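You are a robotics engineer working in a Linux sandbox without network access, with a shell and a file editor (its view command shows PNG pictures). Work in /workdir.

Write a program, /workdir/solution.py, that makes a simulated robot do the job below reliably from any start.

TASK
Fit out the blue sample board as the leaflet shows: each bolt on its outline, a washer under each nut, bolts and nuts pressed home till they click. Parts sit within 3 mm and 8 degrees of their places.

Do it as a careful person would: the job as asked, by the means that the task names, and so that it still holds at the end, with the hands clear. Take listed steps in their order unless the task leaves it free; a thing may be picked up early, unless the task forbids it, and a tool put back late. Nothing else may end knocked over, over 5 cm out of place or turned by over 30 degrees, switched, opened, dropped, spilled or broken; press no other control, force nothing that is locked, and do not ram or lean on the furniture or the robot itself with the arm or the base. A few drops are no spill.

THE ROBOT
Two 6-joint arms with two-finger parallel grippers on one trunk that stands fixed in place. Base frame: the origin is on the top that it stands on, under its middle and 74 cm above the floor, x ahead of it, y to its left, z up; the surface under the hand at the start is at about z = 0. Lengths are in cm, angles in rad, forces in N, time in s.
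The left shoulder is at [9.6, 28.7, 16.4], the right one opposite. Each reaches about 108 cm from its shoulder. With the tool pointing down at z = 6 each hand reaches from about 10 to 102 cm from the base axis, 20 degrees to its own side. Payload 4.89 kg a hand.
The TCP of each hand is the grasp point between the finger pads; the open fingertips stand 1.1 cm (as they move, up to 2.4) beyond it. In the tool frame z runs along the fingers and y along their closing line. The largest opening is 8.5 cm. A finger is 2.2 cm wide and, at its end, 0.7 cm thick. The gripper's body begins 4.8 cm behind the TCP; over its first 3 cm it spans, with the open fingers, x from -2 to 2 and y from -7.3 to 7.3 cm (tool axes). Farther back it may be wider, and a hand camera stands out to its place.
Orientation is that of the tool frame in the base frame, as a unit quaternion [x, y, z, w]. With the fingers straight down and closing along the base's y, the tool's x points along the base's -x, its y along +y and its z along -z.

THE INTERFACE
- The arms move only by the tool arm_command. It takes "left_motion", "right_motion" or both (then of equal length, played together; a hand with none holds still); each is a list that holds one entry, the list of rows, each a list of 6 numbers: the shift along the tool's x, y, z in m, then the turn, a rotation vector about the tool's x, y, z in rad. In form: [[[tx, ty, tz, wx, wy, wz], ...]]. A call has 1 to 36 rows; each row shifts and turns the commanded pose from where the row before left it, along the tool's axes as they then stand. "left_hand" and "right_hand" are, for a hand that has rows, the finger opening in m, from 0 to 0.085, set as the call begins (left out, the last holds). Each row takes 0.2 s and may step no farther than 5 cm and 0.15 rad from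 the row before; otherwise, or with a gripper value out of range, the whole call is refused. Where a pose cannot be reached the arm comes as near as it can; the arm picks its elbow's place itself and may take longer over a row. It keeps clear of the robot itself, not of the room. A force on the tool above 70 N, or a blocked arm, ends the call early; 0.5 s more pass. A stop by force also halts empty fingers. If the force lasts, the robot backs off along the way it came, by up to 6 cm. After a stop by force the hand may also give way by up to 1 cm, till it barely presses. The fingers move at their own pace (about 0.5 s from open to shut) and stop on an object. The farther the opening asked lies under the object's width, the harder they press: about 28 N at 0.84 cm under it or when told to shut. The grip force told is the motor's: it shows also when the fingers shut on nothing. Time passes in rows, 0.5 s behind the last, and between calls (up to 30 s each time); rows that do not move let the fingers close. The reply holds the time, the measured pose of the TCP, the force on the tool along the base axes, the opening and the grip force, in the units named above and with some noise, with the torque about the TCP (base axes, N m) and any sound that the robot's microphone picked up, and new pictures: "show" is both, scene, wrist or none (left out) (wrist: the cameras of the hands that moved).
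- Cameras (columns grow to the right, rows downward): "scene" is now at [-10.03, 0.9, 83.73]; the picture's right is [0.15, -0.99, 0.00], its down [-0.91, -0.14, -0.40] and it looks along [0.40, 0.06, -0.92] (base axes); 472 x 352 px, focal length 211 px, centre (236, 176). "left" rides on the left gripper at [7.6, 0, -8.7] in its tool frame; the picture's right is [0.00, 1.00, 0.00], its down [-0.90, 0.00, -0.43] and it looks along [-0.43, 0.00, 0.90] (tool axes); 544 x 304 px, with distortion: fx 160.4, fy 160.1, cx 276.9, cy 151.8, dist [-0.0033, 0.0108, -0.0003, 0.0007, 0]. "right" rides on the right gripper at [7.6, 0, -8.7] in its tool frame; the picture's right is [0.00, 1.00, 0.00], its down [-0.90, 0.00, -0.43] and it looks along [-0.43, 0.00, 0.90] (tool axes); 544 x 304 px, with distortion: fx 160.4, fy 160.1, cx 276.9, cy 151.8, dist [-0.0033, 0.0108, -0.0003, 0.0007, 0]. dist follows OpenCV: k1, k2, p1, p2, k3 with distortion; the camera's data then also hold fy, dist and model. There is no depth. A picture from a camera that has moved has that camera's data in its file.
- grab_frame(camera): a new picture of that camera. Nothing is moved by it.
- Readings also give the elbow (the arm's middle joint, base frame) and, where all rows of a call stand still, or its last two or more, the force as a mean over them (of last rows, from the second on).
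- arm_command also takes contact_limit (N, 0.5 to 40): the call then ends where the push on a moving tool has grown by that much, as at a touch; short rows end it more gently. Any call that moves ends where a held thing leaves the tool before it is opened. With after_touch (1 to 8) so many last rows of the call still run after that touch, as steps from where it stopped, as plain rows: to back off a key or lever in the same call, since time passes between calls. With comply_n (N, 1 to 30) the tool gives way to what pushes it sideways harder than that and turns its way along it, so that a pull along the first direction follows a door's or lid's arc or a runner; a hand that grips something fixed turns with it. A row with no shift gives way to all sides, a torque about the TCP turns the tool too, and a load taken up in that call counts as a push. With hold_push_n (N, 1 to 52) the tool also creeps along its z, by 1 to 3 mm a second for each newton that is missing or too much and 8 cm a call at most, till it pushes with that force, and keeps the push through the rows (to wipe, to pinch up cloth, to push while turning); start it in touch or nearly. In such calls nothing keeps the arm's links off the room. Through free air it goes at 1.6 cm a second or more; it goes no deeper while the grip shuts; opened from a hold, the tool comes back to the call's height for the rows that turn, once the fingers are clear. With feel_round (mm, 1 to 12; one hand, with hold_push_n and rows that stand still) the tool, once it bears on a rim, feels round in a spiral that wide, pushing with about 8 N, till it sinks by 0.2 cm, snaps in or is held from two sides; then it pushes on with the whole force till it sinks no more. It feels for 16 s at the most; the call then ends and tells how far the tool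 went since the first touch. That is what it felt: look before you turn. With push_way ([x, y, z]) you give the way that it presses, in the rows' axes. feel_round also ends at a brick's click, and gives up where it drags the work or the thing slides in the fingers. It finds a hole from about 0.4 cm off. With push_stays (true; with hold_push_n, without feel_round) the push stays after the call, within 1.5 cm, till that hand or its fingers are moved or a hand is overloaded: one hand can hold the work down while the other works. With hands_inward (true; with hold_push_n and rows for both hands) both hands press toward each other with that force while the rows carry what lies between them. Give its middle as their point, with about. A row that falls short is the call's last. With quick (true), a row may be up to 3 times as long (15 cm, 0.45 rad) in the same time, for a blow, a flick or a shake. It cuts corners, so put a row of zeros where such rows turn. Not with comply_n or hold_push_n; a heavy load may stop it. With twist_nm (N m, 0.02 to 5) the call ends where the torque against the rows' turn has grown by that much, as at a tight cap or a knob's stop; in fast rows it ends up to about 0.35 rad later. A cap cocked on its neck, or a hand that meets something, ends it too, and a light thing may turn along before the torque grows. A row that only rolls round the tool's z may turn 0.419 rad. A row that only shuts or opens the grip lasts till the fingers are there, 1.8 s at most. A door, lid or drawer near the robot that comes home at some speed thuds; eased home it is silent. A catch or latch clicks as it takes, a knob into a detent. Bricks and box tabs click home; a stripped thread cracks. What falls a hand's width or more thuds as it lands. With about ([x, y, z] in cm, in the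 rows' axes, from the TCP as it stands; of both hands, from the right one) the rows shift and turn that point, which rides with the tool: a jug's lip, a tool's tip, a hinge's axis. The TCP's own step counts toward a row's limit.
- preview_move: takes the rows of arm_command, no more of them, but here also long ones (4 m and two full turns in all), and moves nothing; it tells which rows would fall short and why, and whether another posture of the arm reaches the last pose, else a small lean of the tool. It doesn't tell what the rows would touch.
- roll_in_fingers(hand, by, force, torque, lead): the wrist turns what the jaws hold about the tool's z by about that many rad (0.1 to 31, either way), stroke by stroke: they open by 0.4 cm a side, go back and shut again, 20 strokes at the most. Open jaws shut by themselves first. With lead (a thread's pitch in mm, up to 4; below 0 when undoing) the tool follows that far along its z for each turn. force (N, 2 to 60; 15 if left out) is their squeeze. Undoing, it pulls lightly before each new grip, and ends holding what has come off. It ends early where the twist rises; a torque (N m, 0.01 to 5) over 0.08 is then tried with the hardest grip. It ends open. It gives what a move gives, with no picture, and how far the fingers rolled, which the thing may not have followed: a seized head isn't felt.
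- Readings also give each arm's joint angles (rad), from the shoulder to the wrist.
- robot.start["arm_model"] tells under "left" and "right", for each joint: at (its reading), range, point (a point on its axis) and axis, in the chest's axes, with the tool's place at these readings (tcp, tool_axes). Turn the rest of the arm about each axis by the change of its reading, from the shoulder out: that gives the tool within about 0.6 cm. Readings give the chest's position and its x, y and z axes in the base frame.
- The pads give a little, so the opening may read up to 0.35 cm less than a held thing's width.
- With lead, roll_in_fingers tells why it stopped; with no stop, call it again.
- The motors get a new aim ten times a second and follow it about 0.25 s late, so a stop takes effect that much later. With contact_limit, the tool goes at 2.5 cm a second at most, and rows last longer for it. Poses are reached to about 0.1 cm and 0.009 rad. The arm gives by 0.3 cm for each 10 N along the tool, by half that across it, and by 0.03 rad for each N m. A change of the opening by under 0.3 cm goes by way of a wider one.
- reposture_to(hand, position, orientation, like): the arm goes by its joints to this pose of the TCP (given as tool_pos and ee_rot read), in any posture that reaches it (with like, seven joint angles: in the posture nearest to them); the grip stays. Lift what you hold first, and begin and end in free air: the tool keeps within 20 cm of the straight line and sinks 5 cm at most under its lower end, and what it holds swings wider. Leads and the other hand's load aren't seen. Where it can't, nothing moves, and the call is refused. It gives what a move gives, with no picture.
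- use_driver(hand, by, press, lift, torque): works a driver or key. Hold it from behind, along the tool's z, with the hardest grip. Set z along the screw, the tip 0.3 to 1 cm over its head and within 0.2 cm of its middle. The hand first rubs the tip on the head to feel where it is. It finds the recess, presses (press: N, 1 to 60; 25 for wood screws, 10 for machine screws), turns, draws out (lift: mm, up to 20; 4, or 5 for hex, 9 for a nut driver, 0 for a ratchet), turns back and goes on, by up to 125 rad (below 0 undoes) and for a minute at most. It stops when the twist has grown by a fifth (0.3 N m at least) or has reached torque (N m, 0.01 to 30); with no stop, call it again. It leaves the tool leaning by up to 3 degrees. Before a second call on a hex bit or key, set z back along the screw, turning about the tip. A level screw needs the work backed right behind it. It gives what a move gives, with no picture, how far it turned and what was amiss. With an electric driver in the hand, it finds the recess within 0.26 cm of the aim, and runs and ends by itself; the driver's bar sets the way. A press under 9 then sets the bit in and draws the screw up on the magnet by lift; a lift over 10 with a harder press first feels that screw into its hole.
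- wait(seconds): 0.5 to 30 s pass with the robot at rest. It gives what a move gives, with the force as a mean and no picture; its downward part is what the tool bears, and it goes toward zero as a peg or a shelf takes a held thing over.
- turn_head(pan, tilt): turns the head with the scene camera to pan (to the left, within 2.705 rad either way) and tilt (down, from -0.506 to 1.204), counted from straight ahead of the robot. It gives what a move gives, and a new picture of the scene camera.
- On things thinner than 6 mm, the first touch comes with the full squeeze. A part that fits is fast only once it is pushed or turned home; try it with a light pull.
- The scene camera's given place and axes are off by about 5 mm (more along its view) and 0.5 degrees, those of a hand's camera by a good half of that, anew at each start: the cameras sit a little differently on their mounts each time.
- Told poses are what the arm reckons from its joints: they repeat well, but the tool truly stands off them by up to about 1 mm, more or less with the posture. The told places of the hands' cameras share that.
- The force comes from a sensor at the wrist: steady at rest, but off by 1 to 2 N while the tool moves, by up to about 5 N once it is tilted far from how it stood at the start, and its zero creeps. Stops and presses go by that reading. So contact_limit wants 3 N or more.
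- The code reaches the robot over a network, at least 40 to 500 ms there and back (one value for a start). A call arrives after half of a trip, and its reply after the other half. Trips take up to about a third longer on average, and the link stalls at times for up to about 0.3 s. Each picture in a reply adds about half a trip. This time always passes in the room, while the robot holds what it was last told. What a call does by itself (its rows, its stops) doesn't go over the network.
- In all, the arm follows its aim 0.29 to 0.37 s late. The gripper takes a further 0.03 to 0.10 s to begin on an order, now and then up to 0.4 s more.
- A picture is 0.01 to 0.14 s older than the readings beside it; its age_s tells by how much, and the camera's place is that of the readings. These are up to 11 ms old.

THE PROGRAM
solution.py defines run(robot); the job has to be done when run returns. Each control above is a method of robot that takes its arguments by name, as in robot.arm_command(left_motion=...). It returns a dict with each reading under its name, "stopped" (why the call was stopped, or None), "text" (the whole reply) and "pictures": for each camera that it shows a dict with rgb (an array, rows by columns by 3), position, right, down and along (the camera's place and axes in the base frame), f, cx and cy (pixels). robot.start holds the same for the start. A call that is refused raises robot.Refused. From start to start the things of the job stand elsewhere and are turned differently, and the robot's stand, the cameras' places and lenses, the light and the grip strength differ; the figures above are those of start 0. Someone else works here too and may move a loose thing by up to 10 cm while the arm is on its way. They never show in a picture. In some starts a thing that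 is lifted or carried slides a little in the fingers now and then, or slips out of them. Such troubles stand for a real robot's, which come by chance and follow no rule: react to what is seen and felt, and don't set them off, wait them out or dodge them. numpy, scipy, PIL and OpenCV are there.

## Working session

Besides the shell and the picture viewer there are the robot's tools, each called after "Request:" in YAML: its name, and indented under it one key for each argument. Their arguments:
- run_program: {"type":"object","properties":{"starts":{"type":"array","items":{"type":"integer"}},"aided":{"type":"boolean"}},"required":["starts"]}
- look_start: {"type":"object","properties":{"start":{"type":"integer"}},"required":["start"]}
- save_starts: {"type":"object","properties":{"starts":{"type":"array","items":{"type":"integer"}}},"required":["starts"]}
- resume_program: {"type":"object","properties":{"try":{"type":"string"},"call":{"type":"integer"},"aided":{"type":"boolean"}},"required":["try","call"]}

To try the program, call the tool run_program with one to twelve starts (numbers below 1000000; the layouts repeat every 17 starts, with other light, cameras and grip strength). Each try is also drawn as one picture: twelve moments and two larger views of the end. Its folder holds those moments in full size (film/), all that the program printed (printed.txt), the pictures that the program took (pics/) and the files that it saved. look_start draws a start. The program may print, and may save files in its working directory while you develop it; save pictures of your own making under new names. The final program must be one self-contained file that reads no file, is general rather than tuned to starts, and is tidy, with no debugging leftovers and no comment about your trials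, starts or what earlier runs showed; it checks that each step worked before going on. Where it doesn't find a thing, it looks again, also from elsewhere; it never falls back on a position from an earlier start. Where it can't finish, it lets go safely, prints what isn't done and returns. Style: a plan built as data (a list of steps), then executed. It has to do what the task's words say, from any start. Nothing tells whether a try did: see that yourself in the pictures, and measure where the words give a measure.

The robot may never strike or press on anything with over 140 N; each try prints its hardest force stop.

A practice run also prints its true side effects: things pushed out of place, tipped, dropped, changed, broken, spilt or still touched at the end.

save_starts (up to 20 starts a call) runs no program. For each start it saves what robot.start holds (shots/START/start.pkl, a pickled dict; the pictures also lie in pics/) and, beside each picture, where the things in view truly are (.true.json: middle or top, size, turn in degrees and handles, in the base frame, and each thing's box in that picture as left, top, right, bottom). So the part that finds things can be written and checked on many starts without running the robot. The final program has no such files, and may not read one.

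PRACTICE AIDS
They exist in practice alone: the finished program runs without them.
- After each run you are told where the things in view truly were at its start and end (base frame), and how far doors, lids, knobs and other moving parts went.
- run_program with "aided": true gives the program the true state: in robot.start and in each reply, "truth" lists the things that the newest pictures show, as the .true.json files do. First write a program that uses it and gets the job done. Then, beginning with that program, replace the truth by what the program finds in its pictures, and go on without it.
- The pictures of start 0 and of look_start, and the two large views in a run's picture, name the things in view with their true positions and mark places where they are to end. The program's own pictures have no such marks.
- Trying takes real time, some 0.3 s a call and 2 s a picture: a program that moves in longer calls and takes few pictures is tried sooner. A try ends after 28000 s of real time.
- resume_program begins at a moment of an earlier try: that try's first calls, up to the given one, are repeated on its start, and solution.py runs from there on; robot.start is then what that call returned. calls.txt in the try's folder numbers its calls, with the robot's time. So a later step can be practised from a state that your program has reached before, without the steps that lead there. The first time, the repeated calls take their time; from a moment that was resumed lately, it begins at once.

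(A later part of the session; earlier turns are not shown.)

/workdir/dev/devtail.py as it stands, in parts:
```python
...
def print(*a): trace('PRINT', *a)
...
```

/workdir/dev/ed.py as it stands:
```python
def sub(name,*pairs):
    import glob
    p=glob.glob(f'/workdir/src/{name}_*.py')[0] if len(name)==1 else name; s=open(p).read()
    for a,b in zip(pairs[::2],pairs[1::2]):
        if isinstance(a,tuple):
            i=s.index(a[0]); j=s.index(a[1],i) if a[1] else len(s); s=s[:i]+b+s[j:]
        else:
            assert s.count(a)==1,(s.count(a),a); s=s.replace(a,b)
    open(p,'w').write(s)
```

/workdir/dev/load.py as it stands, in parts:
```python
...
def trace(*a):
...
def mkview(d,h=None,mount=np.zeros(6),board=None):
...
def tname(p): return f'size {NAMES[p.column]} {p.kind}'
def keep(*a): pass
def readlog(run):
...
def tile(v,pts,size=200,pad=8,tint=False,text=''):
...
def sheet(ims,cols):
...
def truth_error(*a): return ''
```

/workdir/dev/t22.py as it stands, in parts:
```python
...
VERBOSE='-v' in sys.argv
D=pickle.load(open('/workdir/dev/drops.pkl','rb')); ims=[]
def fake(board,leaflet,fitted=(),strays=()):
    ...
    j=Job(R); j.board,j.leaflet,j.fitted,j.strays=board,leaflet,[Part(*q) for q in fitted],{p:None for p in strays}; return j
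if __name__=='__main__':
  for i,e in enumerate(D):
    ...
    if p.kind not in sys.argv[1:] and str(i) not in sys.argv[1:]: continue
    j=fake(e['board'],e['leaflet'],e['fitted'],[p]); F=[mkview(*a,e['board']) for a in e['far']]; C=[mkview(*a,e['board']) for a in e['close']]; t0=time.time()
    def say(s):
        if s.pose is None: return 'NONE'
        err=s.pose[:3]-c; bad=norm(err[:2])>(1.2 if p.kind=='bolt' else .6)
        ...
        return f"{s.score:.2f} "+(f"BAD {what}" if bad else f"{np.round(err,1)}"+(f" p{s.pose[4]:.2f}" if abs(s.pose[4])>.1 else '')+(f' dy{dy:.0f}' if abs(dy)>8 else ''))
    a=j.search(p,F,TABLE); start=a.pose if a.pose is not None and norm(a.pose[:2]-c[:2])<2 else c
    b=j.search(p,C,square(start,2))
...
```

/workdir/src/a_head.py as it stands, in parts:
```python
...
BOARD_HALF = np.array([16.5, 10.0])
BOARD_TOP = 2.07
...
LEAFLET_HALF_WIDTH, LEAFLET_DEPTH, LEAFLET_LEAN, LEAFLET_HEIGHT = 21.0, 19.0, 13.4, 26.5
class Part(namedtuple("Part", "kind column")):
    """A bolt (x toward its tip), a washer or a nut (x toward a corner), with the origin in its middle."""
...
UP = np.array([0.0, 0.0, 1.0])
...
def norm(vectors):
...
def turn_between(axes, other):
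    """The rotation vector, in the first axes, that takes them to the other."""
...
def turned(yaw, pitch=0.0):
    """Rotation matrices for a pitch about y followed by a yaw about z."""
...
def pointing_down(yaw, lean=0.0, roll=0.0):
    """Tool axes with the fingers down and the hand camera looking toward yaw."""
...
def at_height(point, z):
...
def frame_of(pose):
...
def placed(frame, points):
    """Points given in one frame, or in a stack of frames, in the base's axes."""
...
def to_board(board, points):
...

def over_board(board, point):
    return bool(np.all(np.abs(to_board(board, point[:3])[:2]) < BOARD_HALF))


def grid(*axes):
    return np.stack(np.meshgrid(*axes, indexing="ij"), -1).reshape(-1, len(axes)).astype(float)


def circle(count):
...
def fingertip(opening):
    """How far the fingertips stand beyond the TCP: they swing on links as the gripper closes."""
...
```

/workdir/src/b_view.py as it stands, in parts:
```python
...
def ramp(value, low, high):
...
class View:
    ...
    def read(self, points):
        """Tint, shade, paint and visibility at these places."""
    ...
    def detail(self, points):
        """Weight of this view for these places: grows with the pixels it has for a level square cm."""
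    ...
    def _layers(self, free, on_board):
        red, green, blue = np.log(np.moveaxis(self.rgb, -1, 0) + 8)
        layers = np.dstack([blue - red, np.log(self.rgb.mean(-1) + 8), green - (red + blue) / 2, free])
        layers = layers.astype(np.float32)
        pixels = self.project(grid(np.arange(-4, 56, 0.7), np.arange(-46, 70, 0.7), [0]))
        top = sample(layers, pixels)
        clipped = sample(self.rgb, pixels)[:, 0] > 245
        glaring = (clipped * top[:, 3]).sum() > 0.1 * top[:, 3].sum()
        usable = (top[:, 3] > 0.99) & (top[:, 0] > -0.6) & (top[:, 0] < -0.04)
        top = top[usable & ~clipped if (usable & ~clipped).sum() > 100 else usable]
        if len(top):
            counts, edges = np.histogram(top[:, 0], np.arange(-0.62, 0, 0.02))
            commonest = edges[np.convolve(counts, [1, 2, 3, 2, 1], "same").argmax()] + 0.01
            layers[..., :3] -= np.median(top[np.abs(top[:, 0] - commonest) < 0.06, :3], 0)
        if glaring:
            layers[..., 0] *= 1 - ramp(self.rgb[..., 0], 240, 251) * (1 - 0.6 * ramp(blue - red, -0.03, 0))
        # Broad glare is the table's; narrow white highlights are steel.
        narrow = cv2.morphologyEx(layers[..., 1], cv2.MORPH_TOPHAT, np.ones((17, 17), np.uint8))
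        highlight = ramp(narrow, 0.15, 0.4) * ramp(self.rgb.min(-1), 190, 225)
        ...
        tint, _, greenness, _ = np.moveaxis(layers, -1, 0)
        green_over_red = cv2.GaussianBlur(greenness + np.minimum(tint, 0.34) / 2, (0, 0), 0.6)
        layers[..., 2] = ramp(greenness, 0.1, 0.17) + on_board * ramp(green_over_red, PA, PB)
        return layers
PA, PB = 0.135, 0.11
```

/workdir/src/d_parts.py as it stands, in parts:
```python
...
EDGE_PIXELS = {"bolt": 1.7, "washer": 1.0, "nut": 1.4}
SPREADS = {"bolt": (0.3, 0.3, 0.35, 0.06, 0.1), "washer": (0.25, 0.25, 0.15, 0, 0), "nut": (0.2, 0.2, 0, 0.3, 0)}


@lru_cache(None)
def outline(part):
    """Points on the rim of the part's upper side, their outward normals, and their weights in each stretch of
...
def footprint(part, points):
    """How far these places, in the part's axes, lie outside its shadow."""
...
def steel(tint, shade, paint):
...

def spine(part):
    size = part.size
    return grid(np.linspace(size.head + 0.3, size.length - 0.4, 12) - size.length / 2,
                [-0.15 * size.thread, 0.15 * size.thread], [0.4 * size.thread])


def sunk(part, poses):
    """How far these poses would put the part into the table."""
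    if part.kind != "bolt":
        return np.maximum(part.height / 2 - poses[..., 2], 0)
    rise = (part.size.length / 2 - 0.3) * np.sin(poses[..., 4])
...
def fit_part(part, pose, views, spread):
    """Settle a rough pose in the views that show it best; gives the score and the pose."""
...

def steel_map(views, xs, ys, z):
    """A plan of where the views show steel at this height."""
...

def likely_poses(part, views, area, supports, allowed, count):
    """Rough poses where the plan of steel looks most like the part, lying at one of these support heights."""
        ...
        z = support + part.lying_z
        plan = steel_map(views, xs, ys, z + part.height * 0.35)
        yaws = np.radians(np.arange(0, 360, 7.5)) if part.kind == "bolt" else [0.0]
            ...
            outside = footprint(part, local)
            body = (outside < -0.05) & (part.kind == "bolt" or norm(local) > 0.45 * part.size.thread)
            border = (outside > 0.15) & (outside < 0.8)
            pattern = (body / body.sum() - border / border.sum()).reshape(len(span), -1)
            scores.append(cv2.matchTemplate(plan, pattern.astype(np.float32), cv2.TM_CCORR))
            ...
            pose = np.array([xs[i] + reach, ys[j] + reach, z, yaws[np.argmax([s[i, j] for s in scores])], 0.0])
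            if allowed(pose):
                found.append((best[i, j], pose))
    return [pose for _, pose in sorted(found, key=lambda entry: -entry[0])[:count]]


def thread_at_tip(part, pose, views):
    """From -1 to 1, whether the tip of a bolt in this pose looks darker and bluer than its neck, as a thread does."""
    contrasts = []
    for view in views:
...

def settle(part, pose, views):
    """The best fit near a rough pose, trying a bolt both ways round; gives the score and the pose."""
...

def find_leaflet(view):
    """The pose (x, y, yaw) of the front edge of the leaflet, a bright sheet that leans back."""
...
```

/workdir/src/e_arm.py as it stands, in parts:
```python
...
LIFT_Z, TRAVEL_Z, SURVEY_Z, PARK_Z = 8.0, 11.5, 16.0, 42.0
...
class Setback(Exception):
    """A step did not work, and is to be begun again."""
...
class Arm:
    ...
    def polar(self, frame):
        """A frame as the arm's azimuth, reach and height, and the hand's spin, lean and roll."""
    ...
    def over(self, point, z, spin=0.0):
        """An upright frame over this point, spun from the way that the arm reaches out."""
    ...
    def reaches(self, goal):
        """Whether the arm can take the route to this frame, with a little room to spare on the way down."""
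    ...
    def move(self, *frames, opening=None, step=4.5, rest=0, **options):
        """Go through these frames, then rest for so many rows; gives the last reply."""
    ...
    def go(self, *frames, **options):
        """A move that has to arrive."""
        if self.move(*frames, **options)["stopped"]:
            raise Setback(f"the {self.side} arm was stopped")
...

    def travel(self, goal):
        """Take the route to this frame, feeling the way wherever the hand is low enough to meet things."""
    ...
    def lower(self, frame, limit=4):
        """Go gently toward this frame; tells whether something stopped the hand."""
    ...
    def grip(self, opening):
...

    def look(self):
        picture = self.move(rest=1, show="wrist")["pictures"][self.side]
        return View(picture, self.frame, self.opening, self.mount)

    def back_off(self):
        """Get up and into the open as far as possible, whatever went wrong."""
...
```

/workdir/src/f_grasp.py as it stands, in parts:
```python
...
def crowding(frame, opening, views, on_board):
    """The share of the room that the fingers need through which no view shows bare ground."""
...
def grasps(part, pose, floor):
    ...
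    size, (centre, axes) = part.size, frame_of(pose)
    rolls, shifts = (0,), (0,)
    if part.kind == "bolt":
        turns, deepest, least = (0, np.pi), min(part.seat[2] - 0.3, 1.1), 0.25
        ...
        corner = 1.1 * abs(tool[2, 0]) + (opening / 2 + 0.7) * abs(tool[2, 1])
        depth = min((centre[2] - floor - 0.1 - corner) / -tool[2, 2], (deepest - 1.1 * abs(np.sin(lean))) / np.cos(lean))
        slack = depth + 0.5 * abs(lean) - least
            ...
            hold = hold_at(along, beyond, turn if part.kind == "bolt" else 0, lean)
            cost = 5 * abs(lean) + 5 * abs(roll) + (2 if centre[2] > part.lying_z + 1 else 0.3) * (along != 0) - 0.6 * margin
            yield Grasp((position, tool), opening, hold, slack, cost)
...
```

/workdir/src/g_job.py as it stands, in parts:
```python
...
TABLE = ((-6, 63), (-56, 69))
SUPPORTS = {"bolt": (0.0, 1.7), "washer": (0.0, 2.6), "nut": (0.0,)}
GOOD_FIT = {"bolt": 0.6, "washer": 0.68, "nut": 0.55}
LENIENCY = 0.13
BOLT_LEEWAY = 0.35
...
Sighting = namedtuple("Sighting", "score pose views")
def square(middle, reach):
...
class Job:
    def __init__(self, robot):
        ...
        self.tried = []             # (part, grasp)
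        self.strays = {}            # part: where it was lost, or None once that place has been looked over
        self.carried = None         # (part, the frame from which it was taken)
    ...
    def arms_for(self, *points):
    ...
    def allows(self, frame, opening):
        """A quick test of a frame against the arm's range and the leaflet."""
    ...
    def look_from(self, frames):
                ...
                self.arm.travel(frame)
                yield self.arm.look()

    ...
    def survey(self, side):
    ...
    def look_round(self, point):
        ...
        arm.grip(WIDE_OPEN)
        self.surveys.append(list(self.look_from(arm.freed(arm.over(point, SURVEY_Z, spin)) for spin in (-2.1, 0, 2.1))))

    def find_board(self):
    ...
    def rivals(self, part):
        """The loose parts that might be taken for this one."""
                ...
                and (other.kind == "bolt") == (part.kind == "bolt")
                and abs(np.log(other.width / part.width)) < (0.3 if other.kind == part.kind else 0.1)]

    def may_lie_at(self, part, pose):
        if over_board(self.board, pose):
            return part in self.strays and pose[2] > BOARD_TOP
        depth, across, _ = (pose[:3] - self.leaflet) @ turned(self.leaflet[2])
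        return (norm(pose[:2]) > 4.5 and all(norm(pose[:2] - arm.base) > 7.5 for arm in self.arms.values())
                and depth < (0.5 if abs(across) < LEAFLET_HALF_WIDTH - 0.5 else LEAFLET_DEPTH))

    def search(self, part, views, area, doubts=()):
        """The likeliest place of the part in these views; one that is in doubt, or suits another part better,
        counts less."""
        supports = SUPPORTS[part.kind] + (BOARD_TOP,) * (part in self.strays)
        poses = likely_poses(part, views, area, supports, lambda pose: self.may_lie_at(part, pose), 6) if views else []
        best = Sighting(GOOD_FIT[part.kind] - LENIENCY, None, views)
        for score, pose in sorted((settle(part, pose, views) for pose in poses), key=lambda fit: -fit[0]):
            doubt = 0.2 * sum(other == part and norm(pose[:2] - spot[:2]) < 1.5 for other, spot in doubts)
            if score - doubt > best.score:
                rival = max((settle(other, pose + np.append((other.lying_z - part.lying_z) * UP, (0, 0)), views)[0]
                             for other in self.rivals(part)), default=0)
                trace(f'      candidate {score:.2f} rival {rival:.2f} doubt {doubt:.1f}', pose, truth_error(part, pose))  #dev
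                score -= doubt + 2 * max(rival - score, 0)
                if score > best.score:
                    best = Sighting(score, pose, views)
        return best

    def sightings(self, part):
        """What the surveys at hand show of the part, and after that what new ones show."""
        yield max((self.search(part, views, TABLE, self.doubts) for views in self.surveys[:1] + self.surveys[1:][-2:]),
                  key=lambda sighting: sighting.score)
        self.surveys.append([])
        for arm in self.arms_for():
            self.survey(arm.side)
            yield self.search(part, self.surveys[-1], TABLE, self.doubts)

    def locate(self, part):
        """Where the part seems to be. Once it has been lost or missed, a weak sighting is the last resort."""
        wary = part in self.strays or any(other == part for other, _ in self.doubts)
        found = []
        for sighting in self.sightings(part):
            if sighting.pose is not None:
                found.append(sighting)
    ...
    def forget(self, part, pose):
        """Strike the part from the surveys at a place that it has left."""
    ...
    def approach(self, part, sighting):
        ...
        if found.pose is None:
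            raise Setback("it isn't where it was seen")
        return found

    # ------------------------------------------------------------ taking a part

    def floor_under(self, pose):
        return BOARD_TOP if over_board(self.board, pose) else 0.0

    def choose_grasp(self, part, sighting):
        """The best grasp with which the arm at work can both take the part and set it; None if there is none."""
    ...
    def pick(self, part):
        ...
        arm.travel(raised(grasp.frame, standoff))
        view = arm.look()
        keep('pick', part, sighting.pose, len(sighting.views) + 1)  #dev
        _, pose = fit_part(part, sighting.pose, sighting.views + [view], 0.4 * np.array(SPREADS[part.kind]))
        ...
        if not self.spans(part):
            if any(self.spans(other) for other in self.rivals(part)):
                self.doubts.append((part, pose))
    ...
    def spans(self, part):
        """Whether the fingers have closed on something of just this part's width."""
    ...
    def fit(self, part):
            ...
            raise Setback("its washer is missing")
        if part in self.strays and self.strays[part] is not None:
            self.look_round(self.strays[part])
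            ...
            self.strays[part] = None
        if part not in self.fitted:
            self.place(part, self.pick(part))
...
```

View /workdir/v/a.png

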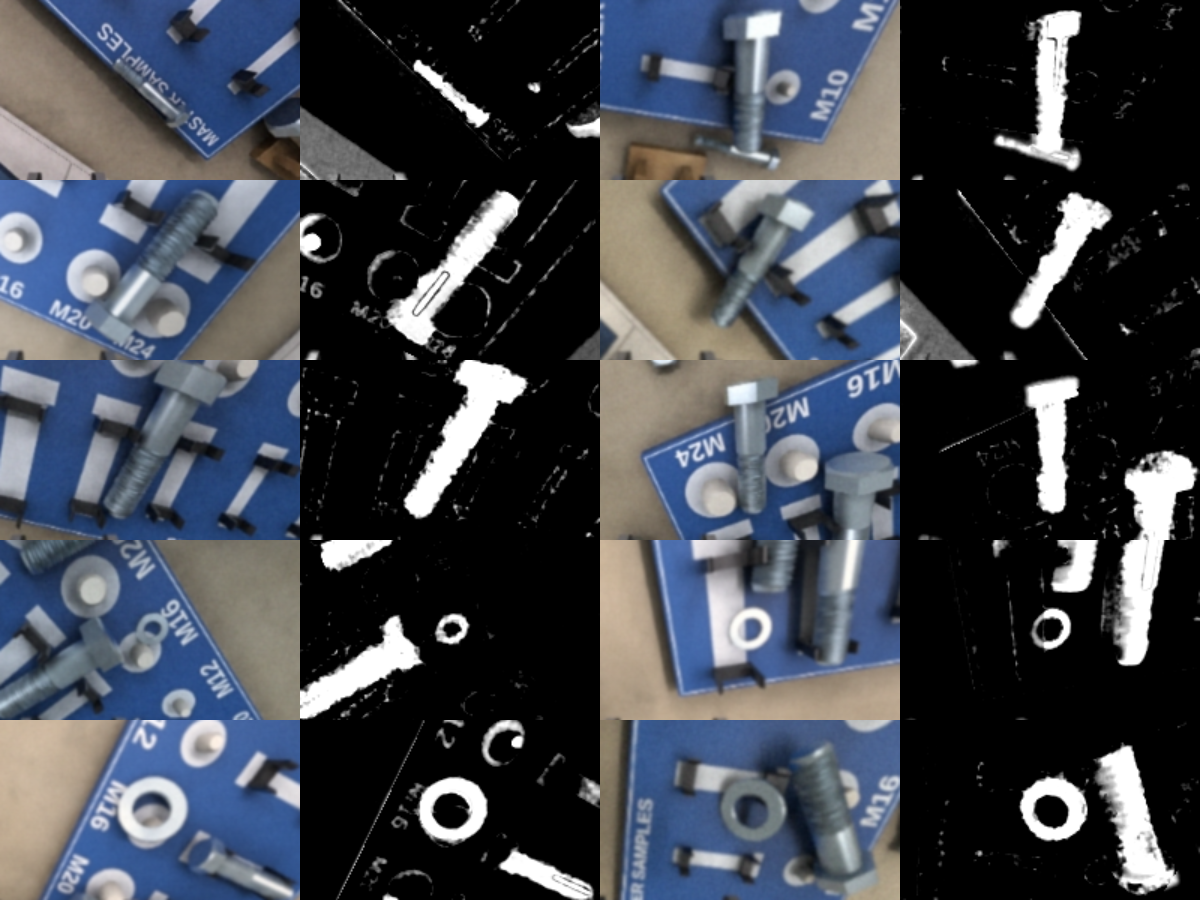

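```bash
cd /workdir && python3 - <<'E'
exec(open('dev/ed.py').read())
sub('b',"ramp(greenness, 0.1, 0.17) + on_board * ramp(green_over_red, PA, PB)","np.maximum(ramp(greenness, 0.1, 0.17), on_board * ramp(green_over_red, 0.135, 0.11))","PA, PB = 0.135, 0.11\n","")
sub('d',
'''"nut": (0.2, 0.2, 0, 0.3, 0)}
''','''"nut": (0.2, 0.2, 0, 0.3, 0)}
GOOD_FIT = {"bolt": 0.6, "washer": 0.68, "nut": 0.55}
''',
('def spine(part):','def sunk'),'''def spine(part):
    """Points along the middle of the part's upper side."""
    size = part.size
    if part.kind != "bolt":
        return circle(12) * (part.width + size.thread) / 4 + part.height / 2 * UP
    return grid(np.linspace(size.head + 0.3, size.length - 0.4, 12) - size.length / 2,
                [-0.15 * size.thread, 0.15 * size.thread], [0.4 * size.thread])


''',
('def steel_map','def likely_poses'),'''def steel_at(views, points):
    """From 0 to 1, how far the views agree on steel at these places."""
    total, weights = np.zeros(len(points)), 1e-5
    for view in views:
        *colour, seen = view.read(points)
        weight = seen * view.detail(points)
        total, weights = total + weight * steel(*colour), weights + weight
    return (total / weights).astype(np.float32)


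''',
"steel_map(views, xs, ys, z + part.height * 0.35)","steel_at(views, grid(xs, ys, [z + 0.35 * part.height])).reshape(len(xs), -1)",
('def settle','def find_leaflet'),'''def slid(part, pose, views, other, z):
    """The pose, at this height, in which another part would show where this one does in the view that shows it best."""
    top = pose[:3] + 0.4 * part.height * UP
    ray = max(views, key=lambda view: view.read(top)[3] * view.detail(top)).origin - top
    return np.append(at_height(top + ray / ray[2] * (z + 0.4 * other.height - top[2]), z), pose[3:])


def settle(part, pose, views, askew=False):
    """The best fit near a rough pose, trying a bolt both ways round, and with askew also propped on other things;
    gives the score and the pose."""
    def refine(start, spread):
        score, found = fit_part(part, start, views, spread)
        if score > 0.35:
            score, found = fit_part(part, found, views, 0.4 * np.array(spread))
        return score, found, 0.04 * thread_at_tip(part, found, views) if part.kind == "bolt" else 0

    ways = (0, np.pi) if part.kind == "bolt" else (0,)
    fits = [refine(np.append(pose[:3], (pose[3] + way, pose[4] * np.cos(way))), SPREADS[part.kind]) for way in ways]
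    if askew and max(score for score, _, _ in fits) < GOOD_FIT[part.kind] + 0.15:
        tilts, spread = {"bolt": (product(ways, (-0.3, 0, 0.3)), (0.1, 0.15)),
                         "washer": (product(np.arange(6) * np.pi / 3, [0.5]), (0.5, 0.25)),
                         "nut": ([(0, 0)], (0.3, 0))}[part.kind]
        propped = slid(part, pose, views, part, pose[2] + 0.5)
        for turn, pitch in tilts:
            score, found, bonus = refine(np.append(propped[:3], (pose[3] + turn, pitch)), (0.3, 0.3, 0.5, *spread))
            fits.append((score - 0.05, found, bonus))
    return max(fits, key=lambda fit: fit[0] + fit[2])[:2]


''')
sub('g',
'''GOOD_FIT = {"bolt": 0.6, "washer": 0.68, "nut": 0.55}\n''','STRAY_SUPPORTS = (0.0, 1.2, BOARD_TOP, 2.8, 3.8)\n',
("    def may_lie_at","    def sightings"),'''    def may_lie_at(self, part, pose):
        if over_board(self.board, pose):
            taken = (other.seat for other in self.fitted if other.column != part.column)
            return (part in self.strays and pose[2] > BOARD_TOP
                    and all(norm((to_board(self.board, pose[:3]) - seat)[:2]) > 1 for seat in taken))
        depth, across, _ = (pose[:3] - self.leaflet) @ turned(self.leaflet[2])
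        return (norm(pose[:2]) > 4.5 and all(norm(pose[:2] - arm.base) > 7.5 for arm in self.arms.values())
                and depth < (0.5 if abs(across) < LEAFLET_HALF_WIDTH - 0.5 else LEAFLET_DEPTH))

    def rival_score(self, part, pose, views):
        """How well the likeliest other part explains what shows at this pose, on this part's scale of scores."""
        scores = [0.0]
        for other in self.rivals(part):
            alike = other.kind == part.kind
            for support in (pose[2] - part.lying_z,) if alike else SUPPORTS[other.kind]:
                start = slid(part, pose, views, other, support + other.lying_z) * (1, 1, 1, 1, alike)
                scores.append(settle(other, start, views)[0] + GOOD_FIT[part.kind] - GOOD_FIT[other.kind])
        return max(scores)

    def search(self, part, views, area, doubts=()):
        """The likeliest place of the part in these views. A place counts less where it is in doubt, where it suits
        another part better, or where steel lay already before the part strayed."""
        stray = part in self.strays
        poses = likely_poses(part, views, area, STRAY_SUPPORTS if stray else SUPPORTS[part.kind],
                             lambda pose: self.may_lie_at(part, pose), 12 if stray else 6)
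        best = Sighting(GOOD_FIT[part.kind] - LENIENCY, None, views)
        for score, pose in sorted((settle(part, pose, views, stray) for pose in poses), key=lambda fit: -fit[0]):
            score -= 0.2 * sum(other == part and norm(pose[:2] - spot[:2]) < 1.5 for other, spot in doubts)
            if stray:
                score -= 0.2 * ramp(steel_at(self.surveys[0], placed(frame_of(pose), spine(part))).mean(), 0.3, 0.5)
            if score > best.score:
                rival = self.rival_score(part, pose, views)
                trace(f'      candidate {score:.2f} rival {rival:.2f}', pose, truth_error(part, pose))  #dev
                score -= 2 * max(rival - RAW, 0)
                if score > best.score:
                    best = Sighting(score, pose, views)
        return best

'''.replace("for score, pose in sorted","for fit, pose in sorted").replace("score -= 0.2 * sum","score = fit - 0.2 * sum").replace("RAW","fit").replace("key=lambda fit: -fit[0]","key=lambda found: -found[0]"))
sub('dev/t22.py',"t0=time.time()\n","t0=time.time()\n    j.surveys=[first(e)]\n",
"if __name__","""S0={}
def first(e):
    if e['run'] not in S0: S0.clear(); S0[e['run']]=pickle.load(open(f"/workdir/dev/sv/{e['run']}.pkl",'rb'))
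    s=S0[e['run']]; j=fake(e['board'],e['leaflet']); j.surveys=[[mkview(*a,e['board']) for a in s['pics']]]; p=Part(*e['part'])
    order=[Part(k,c) for k in('bolt','washer','nut') for c in range(5)[::-1]]
    for q in order[:order.index(p)+1]:
        t=s['T'].get(tname(q))
        if t: j.forget(q,np.array([*t['centre'],np.radians(t['yaw']+90),0]))
    return j.surveys[0]
if __name__""")
E
cat > dev/mksv.py <<'E'
exec(open('/workdir/dev/load.py').read())
import os; os.makedirs('/workdir/dev/sv',exist_ok=True)
for run in sorted(sum([glob.glob('/workdir/runs/'+a) for a in sys.argv[1:]],[])):
    txt=open(run+'/out.txt').read(); n=int(re.search(r'(\d+) fit the',txt).group(1)); M={}; T={}; P=[]; ev=None
    for tag,x in readlog(run):
        if tag=='mount': M[x[0]]=x[1]
        if tag=='over' and ev is None: ev=x[2]
        if tag=='call' and x[0]<=n:
            for t in x[3].get('truth') or []: T[t['name']]=t
            if x[3].get('pictures'):
                if 'scene' in x[3]['pictures']: scene=x[3]
                else: P.append(x[3])
    h=lambda d:list(d['pictures'])[0]
    pickle.dump(dict(pics=[(d,h(d),M[h(d)]) for d in P],T=T,board=ev,leaflet=find_leaflet(mkview(scene,'scene'))),open(f'/workdir/dev/sv/{run[14:]}.pkl','wb'))
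E
python3 dev/mksv.py '01[234]*'; export OMP_NUM_THREADS=1 OPENBLAS_NUM_THREADS=1;  python3 dev/t22.py bolt > dev/a.txt & python3 dev/t22.py washer nut > dev/b.txt; wait; cat dev/a.txt dev/b.txt | sed 's/  */ /g; s/\[ /[/g; s/ dy-\?\(89\|9[01]\|17[89]\|180\)//g'
```

```text
0 M24 bolt z1.5 t30 B0| 0.80 [0.1 0. 0. ] | 0.75 [0. -0. 0.] 5s
1 M20 bolt z2.2 t34 B0| 0.87 [-0. -0. -0.2] | 0.86 [0. -0. -0.1] 4s
2 M16 bolt z1.0 t30 B0| 0.86 [-0. -0. 0.] | 0.87 [-0. -0.1 0. ] 6s
3 M12 bolt z0.8 t90 B0| 0.83 [-0. 0. 0.] | 0.90 [-0. 0. -0.] 6s
4 M10 bolt z2.8 t150 B1| 0.88 [0. 0. -0.2] dy-177 | 0.89 [0. -0. -0.1] dy-177 5s
12 M20 bolt z3.4 t90 B1| 0.76 [-0. 0. -0.1] dy-88 | 0.72 [-0. 0.1 -0.1] 4s
13 M16 bolt z5.0 t39 B1| 0.76 [0. 0.1 -0.3] p0.27 dy166 | 0.72 [-0.1 -0. -0. ] p-0.46 dy-13 7s
14 M10 bolt z0.7 t30 B0| 0.78 [-0.1 -0.1 -0. ] | 0.79 [-0.1 -0. 0. ] 4s
21 M24 bolt z3.6 t30 B1| 0.82 [0. -0.1 0. ] | 0.74 [0. 0. 0.] 4s
22 M12 bolt z0.8 t90 B0| 0.74 [0.1 0.1 -0. ] | 0.77 [0.1 0. 0.1] 4s
29 M24 bolt z2.7 t34 B0| 0.77 [0. 0.1 -0.3] p0.25 dy-9 | 0.77 [0. -0. -0.1] p0.25 dy-10 4s
30 M16 bolt z2.9 t34 B1| 0.89 [0. 0. -0.2] | 0.88 [0. 0. -0.2] 5s
31 M10 bolt z0.7 t150 B0| 0.82 [-0. 0.1 0. ] | 0.82 [-0.1 0. 0. ] 4s
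36 M24 bolt z4.2 t30 B1| 0.83 [0. -0.1 0. ] | 0.75 [0.1 -0.1 -0. ] 3s
37 M20 bolt z3.3 t150 B1| 0.81 [0.1 -0. -0.2] dy-177 | 0.74 [0.1 0. -0.2] 5s
38 M16 bolt z1.0 t90 B0| 0.86 [-0. -0. 0.] | 0.82 [-0.1 -0.1 0.1] 3s
39 M12 bolt z0.8 t150 B0| 0.85 [0.1 0.1 0. ] | 0.85 [0. 0. -0.] 6s
40 M10 bolt z1.8 t30 B0| 0.88 [0.1 0. -0.2] | 0.91 [0.1 0. -0. ] 5s
46 M24 bolt z3.6 t90 B1| 0.91 [0.1 -0.1 -0.1] | 0.82 [0.1 -0. -0. ] dy-92 3s
47 M20 bolt z3.1 t56 B1| 0.90 [0.1 -0. -0.1] | 0.85 [0.1 0.1 -0.1] 4s
48 M10 bolt z1.7 t90 B0| 0.86 [0. 0. -0.2] p0.12 | 0.88 [0.1 -0. -0.2] p0.10 5s
5 M24 washer z1.1 t25 B0| 0.77 [-0. 0. -0.2] p-0.40 | 0.78 [-0. -0. -0.2] p-0.39 4s
6 M20 washer z2.6 t11 B1| 0.87 [0.1 0. -0.2] | 0.91 [0.1 0.1 -0.1] p0.21 2s
7 M16 washer z0.2 t0 B0| 0.80 [0. 0. -0.] | 0.75 [-0. 0. -0.1] 4s
8 M12 washer z0.1 t0 B0| 0.79 [-0. 0. 0.] | 0.75 [0. 0. 0.] 4s
9 M24 nut z3.9 t90 B1| 0.62 BAD twenty washer | NONE 1s
10 M20 nut z3.2 t170 B1| 0.87 [0. 0.1 -0.3] | 0.78 [0. 0.1 -0.3] 2s
11 M16 nut z2.8 t0 B1| 0.98 [0. 0. -0.1] | 0.91 [0. 0. -0.1] 1s
15 M20 washer z0.2 t0 B0| 0.77 [-0. 0. -0.] | 0.74 [-0.1 -0. -0. ] 4s
16 M16 washer z2.3 t0 B1| 0.86 [0. 0. -0.2] | 0.83 [-0. 0.1 -0.2] 3s
17 M12 washer z1.6 t0 B0| NONE | 0.82 [0. 0. 0.] 4s
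18 M24 nut z3.1 t0 B1| 0.79 [0. 0. -0.1] | 0.75 [0.1 0. -0.1] 1s
19 M16 nut z1.1 t25 B0| 0.77 BAD twelve washer | 0.61 [0.1 -0.1 -0.5] 2s
20 M12 nut z0.5 t180 B0| 0.83 BAD twelve washer | 0.82 [0.1 -0. 0. ] 1s
23 M24 washer z3.4 t32 B1| 0.71 [0. 0. -0.2] p-0.58 | 0.77 [-0. 0. -0.1] p0.58 3s
24 M20 washer z5.0 t5 B1| 0.64 [0.1 0. -0.3] | 0.65 [0. 0.1 -0.2] 3s
25 M16 washer z2.3 t180 B1| 0.80 [-0. -0. -0.2] | 0.76 [-0. -0. -0.1] p0.14 3s
26 M10 washer z0.1 t0 B0| NONE | 0.67 [-0. -0. -0.] 3s
27 M16 nut z1.2 t90 B0| 0.47 BAD twenty nut | NONE 1s
28 M12 nut z2.6 t0 B1| 0.71 [-0.1 0. -0. ] | 0.83 [-0.1 0. -0. ] 1s
32 M24 washer z3.4 t33 B1| 0.89 [0.1 -0.1 -0.1] p-0.55 | 0.86 [0. -0.1 -0. ] p-0.55 3s
33 M16 washer z2.3 t0 B1| 0.93 [-0. -0. -0.2] | 0.91 [-0. 0. -0.2] 2s
34 M12 washer z2.2 t0 B1| 0.88 [-0. -0. -0.1] | 0.77 [-0. -0. -0.1] 3s
35 M24 nut z3.2 t175 B1| 0.81 [-0. 0. -0.2] | 0.81 [-0. -0. -0.2] 2s
41 M24 washer z3.7 t42 B1| 0.62 BAD [26. 4. -2.] | 0.63 [-0.1 0. -0.3] p-0.67 3s
42 M16 washer z1.5 t90 B0| 0.61 BAD [41. -9. 3.] | NONE 3s
43 M10 washer z2.2 t0 B1| NONE | 0.67 [0.1 0. -0.4] 3s
44 M12 nut z0.5 t0 B0| 0.84 [-0. 0. 0.] | 0.88 [0. 0.1 0. ] 1s
45 M10 nut z0.9 t90 B0| 0.99 BAD [16. 3. 2.] | NONE 1s
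49 M24 washer z0.2 t0 B0| 0.75 [-0. 0. 0.] | 0.78 [-0.1 0.1 0. ] 3s
50 M20 washer z0.2 t0 B0| 0.76 [-0. -0. -0.] | 0.75 [-0.1 -0. -0. ] 3s
51 M16 washer z2.5 t36 B0| NONE | 0.60 [-0.1 0.1 -0. ] p-0.56 5s
52 M12 washer z2.2 t0 B1| NONE | 0.84 [-0.1 -0.1 -0.1] 3s
53 M24 nut z1.0 t0 B0| 0.78 [0. -0. -0.1] | 0.80 [-0. -0.1 -0.1] 1s
54 M16 nut z2.8 t0 B1| 0.69 BAD [16. 2. 2.] | 0.68 [0.1 0.1 -0.6] 1s
55 M10 nut z2.5 t0 B1| 0.58 [0. 0. -0.] | 0.86 [-0. 0. -0.] 1s
```

```bash
cd /workdir && cat > dev/t24.py <<'E'
__name__='x'; exec(open('/workdir/dev/t22.py').read())
for i in map(int,sys.argv[1:]):
    e=D[i]; p=Part(*e['part']); t=e['T'][tname(p)]; c=np.array(t['centre']); F=[mkview(*a,e['board']) for a in e['far']]; j=fake(e['board'],e['leaflet'],e['fitted'],[p]); j.surveys=[first(e)]
    s,q=settle(p,np.array([*c,0,0]),F,True); P=likely_poses(p,F,TABLE,STRAY_SUPPORTS,lambda q:j.may_lie_at(p,q),200)
    print(i,p,f'fit {s:.2f} rival {j.rival_score(p,q,F):.2f} there {steel_at(j.surveys[0],placed(frame_of(q),spine(p))).mean():.2f} rank',[k for k,x in enumerate(P) if norm(x[:2]-c[:2])<1][:3],np.round([x[:2] for x in P[:6]]).astype(int).tolist())
    for v in F: ims.append(tile(v,placed(frame_of(q),outline(p)[0])[::2],130,12,text=f'{i} {fit_part(p,q,[v],(0.01,0.01,0,0,0))[0]:.2f}'))
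sheet(ims,9)
E
python3 dev/t24.py 17 26 43 51 52 41 54 55
```

```text
17 M12 washer fit 0.80 rival 0.89 there 0.23 rank [14, 15, 35] [[56, -24], [57, -24], [41, 12], [42, 14], [42, -8], [42, 16]]
26 M10 washer fit 0.59 rival 0.57 there 0.00 rank [16, 45, 75] [[24, -21], [23, -4], [25, -21], [8, -20], [48, -42], [48, -42]]
43 M10 washer fit 0.34 rival 0.40 there 0.00 rank [158, 190] [[26, -40], [27, -39], [12, -19], [28, -38], [12, -20], [28, -38]]
51 M16 washer fit 0.69 rival 0.69 there 0.48 rank [7, 11, 14] [[32, -18], [33, -19], [34, -19], [32, -18], [35, -20], [40, -23]]
52 M12 washer fit 0.62 rival 0.58 there 0.01 rank [16, 43, 95] [[18, -9], [38, 0], [25, 39], [25, 40], [24, 42], [23, -5]]
41 M24 washer fit 0.60 rival 0.35 there 0.02 rank [5, 6, 9] [[35, -22], [35, -23], [36, -21], [35, -24], [36, -20], [33, 4]]
54 M16 nut fit 0.63 rival 0.52 there 0.05 rank [0, 25, 48] [[42, 16], [39, 0], [31, -4], [30, -5], [30, -6], [34, -15]]
55 M10 nut fit 0.58 rival 0.40 there 0.00 rank [11, 45, 102] [[30, -6], [25, 40], [24, 42], [24, 44], [39, 0], [25, 41]]
```

View /workdir/v/a.png

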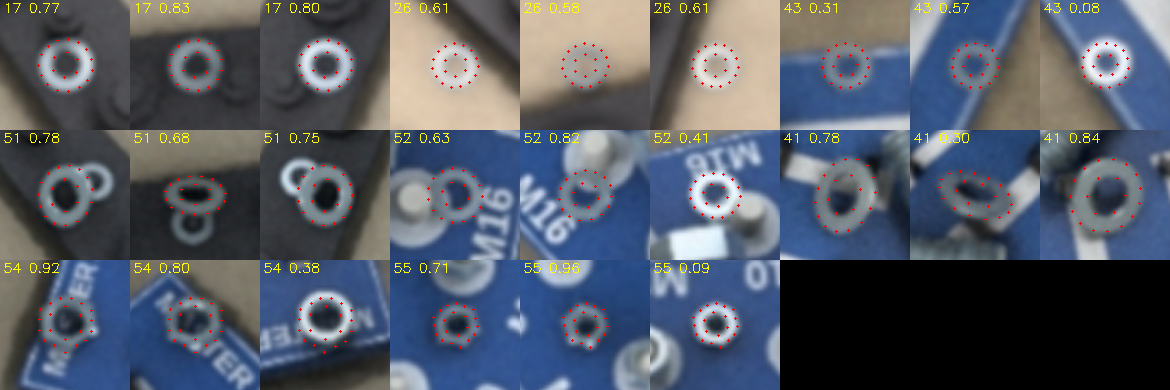

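```bash
cd /workdir && python3 - <<'E'
exec(open('dev/ed.py').read())
sub('b',("        green_over_red =","        return layers"),'''        green_over_red = cv2.GaussianBlur(greenness + np.interp(tint, (0, 0.34, 0.6), (0, 0.17, 0.19)), (0, 0), 0.6)
        printed = on_board * ramp(green_over_red, 0.135, 0.11) * (1 - highlight)
        layers[..., 2] = np.maximum(ramp(greenness, 0.1, 0.17), printed)
''')
sub('d',"""            body = (outside < -0.05) & (part.kind == "bolt" or norm(local) > 0.45 * part.size.thread)
            border = (outside > 0.15) & (outside < 0.8)
""","""            hole = (part.kind != "bolt") & (norm(local) < 0.45 * part.size.thread)
            body, border = (outside < -0.05) & ~hole, ((outside > 0.15) & (outside < 0.8)) + 2 * hole
""",
"""            if allowed(pose):
                found.append((best[i, j], pose))
    return [pose for _, pose in sorted(found, key=lambda entry: -entry[0])[:count]]
""","""            found.append((best[i, j], pose))
    poses = []
    for _, pose in sorted(found, key=lambda entry: -entry[0]):
        if len(poses) < count and allowed(pose) and sum(norm(pose[:2] - other[:2]) < 2 for other in poses) < 2:
            poses.append(pose)
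    return poses
""")
sub('g',"""            score = fit - 0.2 * sum(other == part and norm(pose[:2] - spot[:2]) < 1.5 for other, spot in doubts)
            if stray:
                score -= 0.2 * ramp(steel_at(self.surveys[0], placed(frame_of(pose), spine(part))).mean(), 0.3, 0.5)
""","""            before, now = (steel_at(seen, placed(frame_of(pose), spine(part))).mean() for seen in (self.surveys[0], views))
            fallen_here = stray and before < 0.6 * now
            in_vain = sum(other == part and norm(pose[:2] - spot[:2]) < 1.5 for other, spot in doubts)
            score = fit - 0.2 * (in_vain + (stray and not fallen_here))
""","score -= 2 * max(rival - fit, 0)","score -= (0.5 if fallen_here else 2) * max(rival - fit, 0)")
sub('dev/t22.py',"a=j.search(p,F,TABLE)","a=j.search(p,F,square(e['at'],12))")
E
export OMP_NUM_THREADS=1 OPENBLAS_NUM_THREADS=1;  python3 dev/t22.py bolt > dev/a.txt & python3 dev/t22.py washer nut > dev/b.txt; wait; cut -d'|' -f2,3 dev/a.txt | sed 's/\[[^]]*\]//g; s/ dy[-0-9]*//g' | tr '\n' ';'; echo; cat dev/b.txt | sed 's/\[[^]]*\]//g; s/  */ /g' | paste - -
```

```text
 0.80  | 0.74  5s; 0.85  | 0.86  4s; 0.86  | 0.87  5s; 0.83  | 0.89  5s; 0.78  | 0.83  5s; 0.69  | 0.67  4s; 0.68  p0.17 | 0.62  p-0.54 7s; 0.78  | 0.79  1s; 0.73  | 0.70  5s; 0.74  | 0.77  2s; 0.73  p0.24 | 0.75  p0.30 5s; 0.87  | 0.85  5s; 0.82  | 0.82  1s; 0.82  | 0.71  p-0.11 4s; 0.79  | 0.72  5s; 0.86  | 0.82  4s; 0.85  | 0.85  5s; 0.88  | 0.91  4s; 0.83  | 0.76  3s; 0.86  | 0.82  6s; 0.86  p0.12 | 0.88  p0.10 3s;
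5 M24 washer z1.1 t25 B0| 0.77 p-0.40 | 0.78 p-0.39 2s	6 M20 washer z2.6 t11 B1| 0.91 | 0.88 3s
7 M16 washer z0.2 t0 B0| 0.80 | 0.75 4s	8 M12 washer z0.1 t0 B0| 0.79 | 0.75 3s
9 M24 nut z3.9 t90 B1| 0.70 BAD twenty washer | NONE 1s	10 M20 nut z3.2 t170 B1| 0.86 | 0.77 2s
11 M16 nut z2.8 t0 B1| 1.00 | 0.94 2s	15 M20 washer z0.2 t0 B0| 0.77 | 0.74 3s
16 M16 washer z2.3 t0 B1| 0.76 | 0.79 4s	17 M12 washer z1.6 t0 B0| 0.75 | 0.84 4s
18 M24 nut z3.1 t0 B1| 0.79 | 0.75 1s	19 M16 nut z1.1 t25 B0| 0.77 BAD twelve washer | 0.61 1s
20 M12 nut z0.5 t180 B0| 0.86 BAD | 0.82 1s	23 M24 washer z3.4 t32 B1| 0.72 p-0.50 | 0.76 p0.56 3s
24 M20 washer z5.0 t5 B1| 0.64 | 0.64 3s	25 M16 washer z2.3 t180 B1| 0.80 | 0.78 p0.15 3s
26 M10 washer z0.1 t0 B0| 0.60 BAD sixteen nut | 0.67 3s	27 M16 nut z1.2 t90 B0| 0.60 BAD sixteen washer | NONE 1s
28 M12 nut z2.6 t0 B1| 0.81 | 0.81 2s	32 M24 washer z3.4 t33 B1| 0.88 p-0.52 | 0.86 p0.52 3s
33 M16 washer z2.3 t0 B1| 0.97 | 1.00 3s	34 M12 washer z2.2 t0 B1| 0.91 | 0.88 3s
35 M24 nut z3.2 t175 B1| 0.80 | 0.81 1s	41 M24 washer z3.7 t42 B1| 0.66 p-0.61 | 0.66 p-0.64 3s
42 M16 washer z1.5 t90 B0| NONE | NONE 2s	43 M10 washer z2.2 t0 B1| 0.75 | 0.83 3s
44 M12 nut z0.5 t0 B0| 0.84 | 0.88 1s	45 M10 nut z0.9 t90 B0| 0.43 BAD sixteen nut | NONE 1s
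49 M24 washer z0.2 t0 B0| 0.75 | 0.78 3s	50 M20 washer z0.2 t0 B0| 0.76 | 0.75 4s
51 M16 washer z2.5 t36 B0| 0.68 p-0.53 | 0.75 p-0.56 4s	52 M12 washer z2.2 t0 B1| 0.74 | 0.85 4s
53 M24 nut z1.0 t0 B0| 0.78 | 0.80 1s	54 M16 nut z2.8 t0 B1| 0.62 | 0.72 1s
55 M10 nut z2.5 t0 B1| 0.71 | 0.91 1s	
```

```bash
cd /workdir && cat > dev/t25.py <<'E'
# first-survey search on all saved surveys: best true and best false score
__name__='x'; exec(open('/workdir/dev/t22.py').read())
for f in sorted(glob.glob('/workdir/dev/sv/'+(sys.argv[3] if len(sys.argv)>3 else '*')))[int(sys.argv[1])::2]:
    s=pickle.load(open(f,'rb')); b=s['T']['blue sample board']; board=np.array([*b['centre'][:2],BOARD_TOP,np.radians(b['yaw'])])
    j=fake(board,s['leaflet']); V=[mkview(*a,board) for a in s['pics']]; j.surveys=[V]; line=f[16:-4]
    for kind in('bolt','washer','nut'):
        for c in range(5)[::-1]:
            p=Part(kind,c); t=s['T'].get(tname(p))
            if t:
                true=np.array([*t['centre'],np.radians(t['yaw']+90),0])
                if kind[0] in sys.argv[2]:
                    a=j.search(p,V,TABLE); j.forget(p,true); o=j.search(p,V,TABLE)
                    ok=a.pose is not None and norm(a.pose[:2]-true[:2])<1.5
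                    what=lambda q:min(s['T'].values(),key=lambda o:norm(q[:2]-o['centre'][:2]))['name'][5:]+str(np.round(q[:3]))
                    if not ok or a.score-o.score<.08: line+=f' | {p} {a.score:.2f}{"" if ok else " WRONG"} next {o.score:.2f} {what(o.pose) if o.pose is not None else ""}'
                else: j.forget(p,true)
            j.fitted.append(p)
    print(line)
E
export OMP_NUM_THREADS=1 OPENBLAS_NUM_THREADS=1; time (python3 dev/t25.py 0 wn > dev/a.txt & python3 dev/t25.py 1 wn > dev/b.txt; wait); cat dev/a.txt dev/b.txt
```

```text
012_start0
012_start12
013_start10
013_start12
013_start15
013_start2
013_start6
014_start37
014_start41 | M12 washer 0.85 next 0.84 ten washer[ 43. -29.   3.]
014_start43 | M12 washer 0.90 next 0.87 ten washer[ 45. -37.   3.]
012_start10
012_start14
013_start11
013_start13 | M24 nut 0.49 next 0.42 
013_start16
013_start4
014_start35
014_start39 | M12 washer 0.81 next 0.74 ten washer[ 38. -35.   3.]
014_start42
real	1m54.377s
user	3m24.978s
sys	0m8.398s
```

```bash
cd /workdir && python3 - <<'E'
exec(open('dev/ed.py').read())
sub('a',('def over_board','def grid'),'''def over_board(board, points):
    return np.all(np.abs(to_board(board, points[..., :3])[..., :2]) < BOARD_HALF, -1)


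''')
sub('e',"    def look(self):","    def look(self, board=None):","self.opening, self.mount)","self.opening, self.mount, board)",
('        if self.move(*frames, **options)["stopped"]:','    def travel'),'''        for way in (frames, frames[-1:]):
            if self.move(*way, **options)["stopped"]:
                raise Setback(f"the {self.side} arm was stopped")
            miss = norm(self.position - way[-1][0]) + 8 * norm(turn_between(self.axes, way[-1][1]))
            if not 1 < miss < 3:
                break
        if miss > 1:
            raise Setback(f"the {self.side} arm fell short")

''')
sub('f',"    rolls, shifts = (0,), (0,)\n","    rolls, shifts, clearance = (0,), (0,), min(0.1, part.height - 0.3)\n",
"(centre[2] - floor - 0.1 - corner)","(centre[2] - floor - clearance - corner)","5 * abs(roll) +","5 * abs(tool[2, 1]) +")
sub('g',"yield self.arm.look()","yield self.arm.look(self.board)","view = arm.look()\n","view = arm.look(self.board)\n",
"# part: where it was lost, or None once that place has been looked over","# part: where it was lost, or last seen since",
"arm.over(point, SURVEY_Z, spin)) for spin in (-2.1, 0, 2.1))))\n","arm.over(point, TRAVEL_Z, spin)) for spin in (-2.1, 0, 2.1))))\n        return self.surveys[-1]\n",
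"(0.3 if other.kind == part.kind else 0.1)","(0.3 if other.kind == part.kind else 0.2)",
("        best = Sighting(GOOD_FIT","    def locate"),'''        best, least = Sighting(-np.inf, None, views), GOOD_FIT[part.kind] - LENIENCY
        for fit, pose in sorted((settle(part, pose, views, stray) for pose in poses), key=lambda found: -found[0]):
            before, now = (steel_at(seen, placed(frame_of(pose), spine(part))).mean() for seen in (self.surveys[0], views))
            fallen_here = stray and before < 0.6 * now
            doubt = 0.2 * sum(other == part and norm(pose[:2] - spot[:2]) < 1.5 for other, spot in doubts)
            score = fit - 0.2 * (stray and not fallen_here)
            if score > max(least, best.score + doubt):
                trace(f'      candidate {fit:.2f} {score - doubt:.2f} rival {self.rival_score(part, pose, views):.2f}', pose, truth_error(part, pose))  #dev
                score -= (0.5 if fallen_here else 2) * max(self.rival_score(part, pose, views) - fit, 0)
                if score > max(least, best.score + doubt):
                    best = Sighting(score - doubt, pose, views)
        return best

    def find_upright(self, part, views):
        """The top of a stray nut or washer that stands on its rim, as a patch of steel that is new; or None."""
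        xs, ys = (np.arange(low, high, 0.2) for low, high in square(self.strays[part], STRAY_REACH))
        points = grid(xs, ys, [0.9 * part.width])
        points[:, 2] += self.floor_under(points)
        before, now = (cv2.GaussianBlur(steel_at(seen, points).reshape(len(xs), -1), (0, 0), 0.8 * part.width)
                       for seen in (self.surveys[0], views))
        new = (now - cv2.dilate(before, np.ones((7, 7)))).ravel()
        for other in self.fitted:
            new *= footprint(other, (to_board(self.board, points) - other.seat) @ turned(np.pi / 2)) > 0.7
        top = points[new.argmax()]
        trace(f'      upright {new.max():.2f}', top, truth_error(part, np.append(top, (0, 0))))  #dev
        return top if new.max() > 0.4 and self.may_lie_at(part, top) else None

    def topple(self, part, top, yaw):
        """Push a part over by its top with the back of a finger, toward yaw or away from it."""
        arm, views = self.arm, self.surveys[-1]
        middle = top + (fingertip(0) - 0.15 * part.width) * UP
        axes = min((pointing_down(yaw + side * np.pi / 2) for side in (-1, 1)), key=lambda a: abs(arm.polar((top, a))[3]))
        starts = [(middle + side * (0.6 * part.width + 1.5) * axes[:, 1], axes) for side in (-1, 1)]
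        arm.grip(0.0)
        for start in sorted(starts, key=lambda frame: crowding(frame, 0, views, over_board(self.board, top))):
            end = middle + 0.25 * (middle - start[0]), axes
            if self.allows(start, 0) and self.allows(end, 0) and arm.reaches(start):
                with suppress(Setback):
                    arm.travel(start)
                    arm.lower(end, 4)
                arm.back_off()
                return

    def sightings(self, part):
        """What shows of the part round the place where it was lost, then in the surveys at hand, then in new ones."""
        for push in range(4 * (part in self.strays)):
            views = self.look_round(self.strays[part])
            keep('stray', part, self.strays[part], len(views), self.board, [tuple(p) for p in self.fitted], self.leaflet)  #dev
            yield self.search(part, views, square(self.strays[part], STRAY_REACH), self.doubts)
            top = self.find_upright(part, views) if part.kind != "bolt" and push < 3 else None
            if top is None:
                break
            self.topple(part, top, len(self.surveys) * 1.1)
        yield max((self.search(part, views, TABLE, self.doubts) for views in self.surveys[:1] + self.surveys[1:][-2:]),
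                  key=lambda sighting: sighting.score)
        self.surveys.append([])
        for arm in self.arms_for():
            self.survey(arm.side)
            yield self.search(part, self.surveys[-1], TABLE, self.doubts)

''',
"LENIENCY = 0.13","STRAY_REACH = 12\nLENIENCY = 0.13",
"""            raise Setback("it isn't where it was seen")\n""","""            raise Setback("it isn't where it was seen")
        if part in self.strays and found.score > GOOD_FIT[part.kind]:
            self.strays[part] = found.pose[:3]
""",
("    def floor_under","    def choose_grasp"),'''    def floor_under(self, points):
        return BOARD_TOP * over_board(self.board, points)

''',
"if any(self.spans(other) for other in self.rivals(part)):","if part in self.strays or any(self.spans(other) for other in self.rivals(part)):",
("        if part in self.strays and self.strays[part] is not None:","        if part not in self.fitted"),"")
E
cat > /tmp/a.py <<'E'
__name__='x'; exec(open('/workdir/dev/t22.py').read()); VERBOSE=True
for i in (9,27,42,45,44,26,53):
    e=D[i]; p=Part(*e['part']); t=e['T'][tname(p)]; c=np.array(t['centre']); F=[mkview(*a,e['board']) for a in e['far']]; j=fake(e['board'],e['leaflet'],e['fitted'],[p]); j.surveys=[first(e)]; j.strays[p]=c
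    print(i,p,c)
    for STRAY_REACH in (12,2): j.find_upright(p,F)
E
python3 /tmp/a.py
```

```text
9 M24 nut [30.7  9.8  3.9]
      upright 0.86 [30.7  10.    5.31] 
      upright 0.86 [30.7  10.    5.31] 
27 M16 nut [43.4 -4.6  1.2]
      upright 0.92 [33.6  -0.4   4.23] 
      upright 0.84 [43.4  -4.6   2.16] 
42 M16 washer [ 42.8 -42.2   1.5]
      upright 0.60 [ 36.6 -30.4   2.7] 
      upright 0.38 [ 42.8 -42.    2.7] 
45 M10 nut [ 19.2 -11.7   0.9]
      upright 0.82 [ 19.2  -11.7    1.53] 
      upright 0.82 [ 19.2  -11.7    1.53] 
44 M12 nut [ 29.6 -40.3   0.5]
      upright 0.98 [ 17.6  -36.7    1.71] 
      upright 0.72 [ 29.8  -40.3    1.71] 
26 M10 washer [ 42.2 -29.6   0.1]
      upright 0.61 [ 37.  -30.    1.8] 
      upright 0.45 [ 42.2 -29.6   1.8] 
53 M24 nut [20.9 -8.4  1. ]
      upright 0.94 [30.9   0.2   5.31] 
      upright 0.67 [22.7  -8.    3.24] 
```

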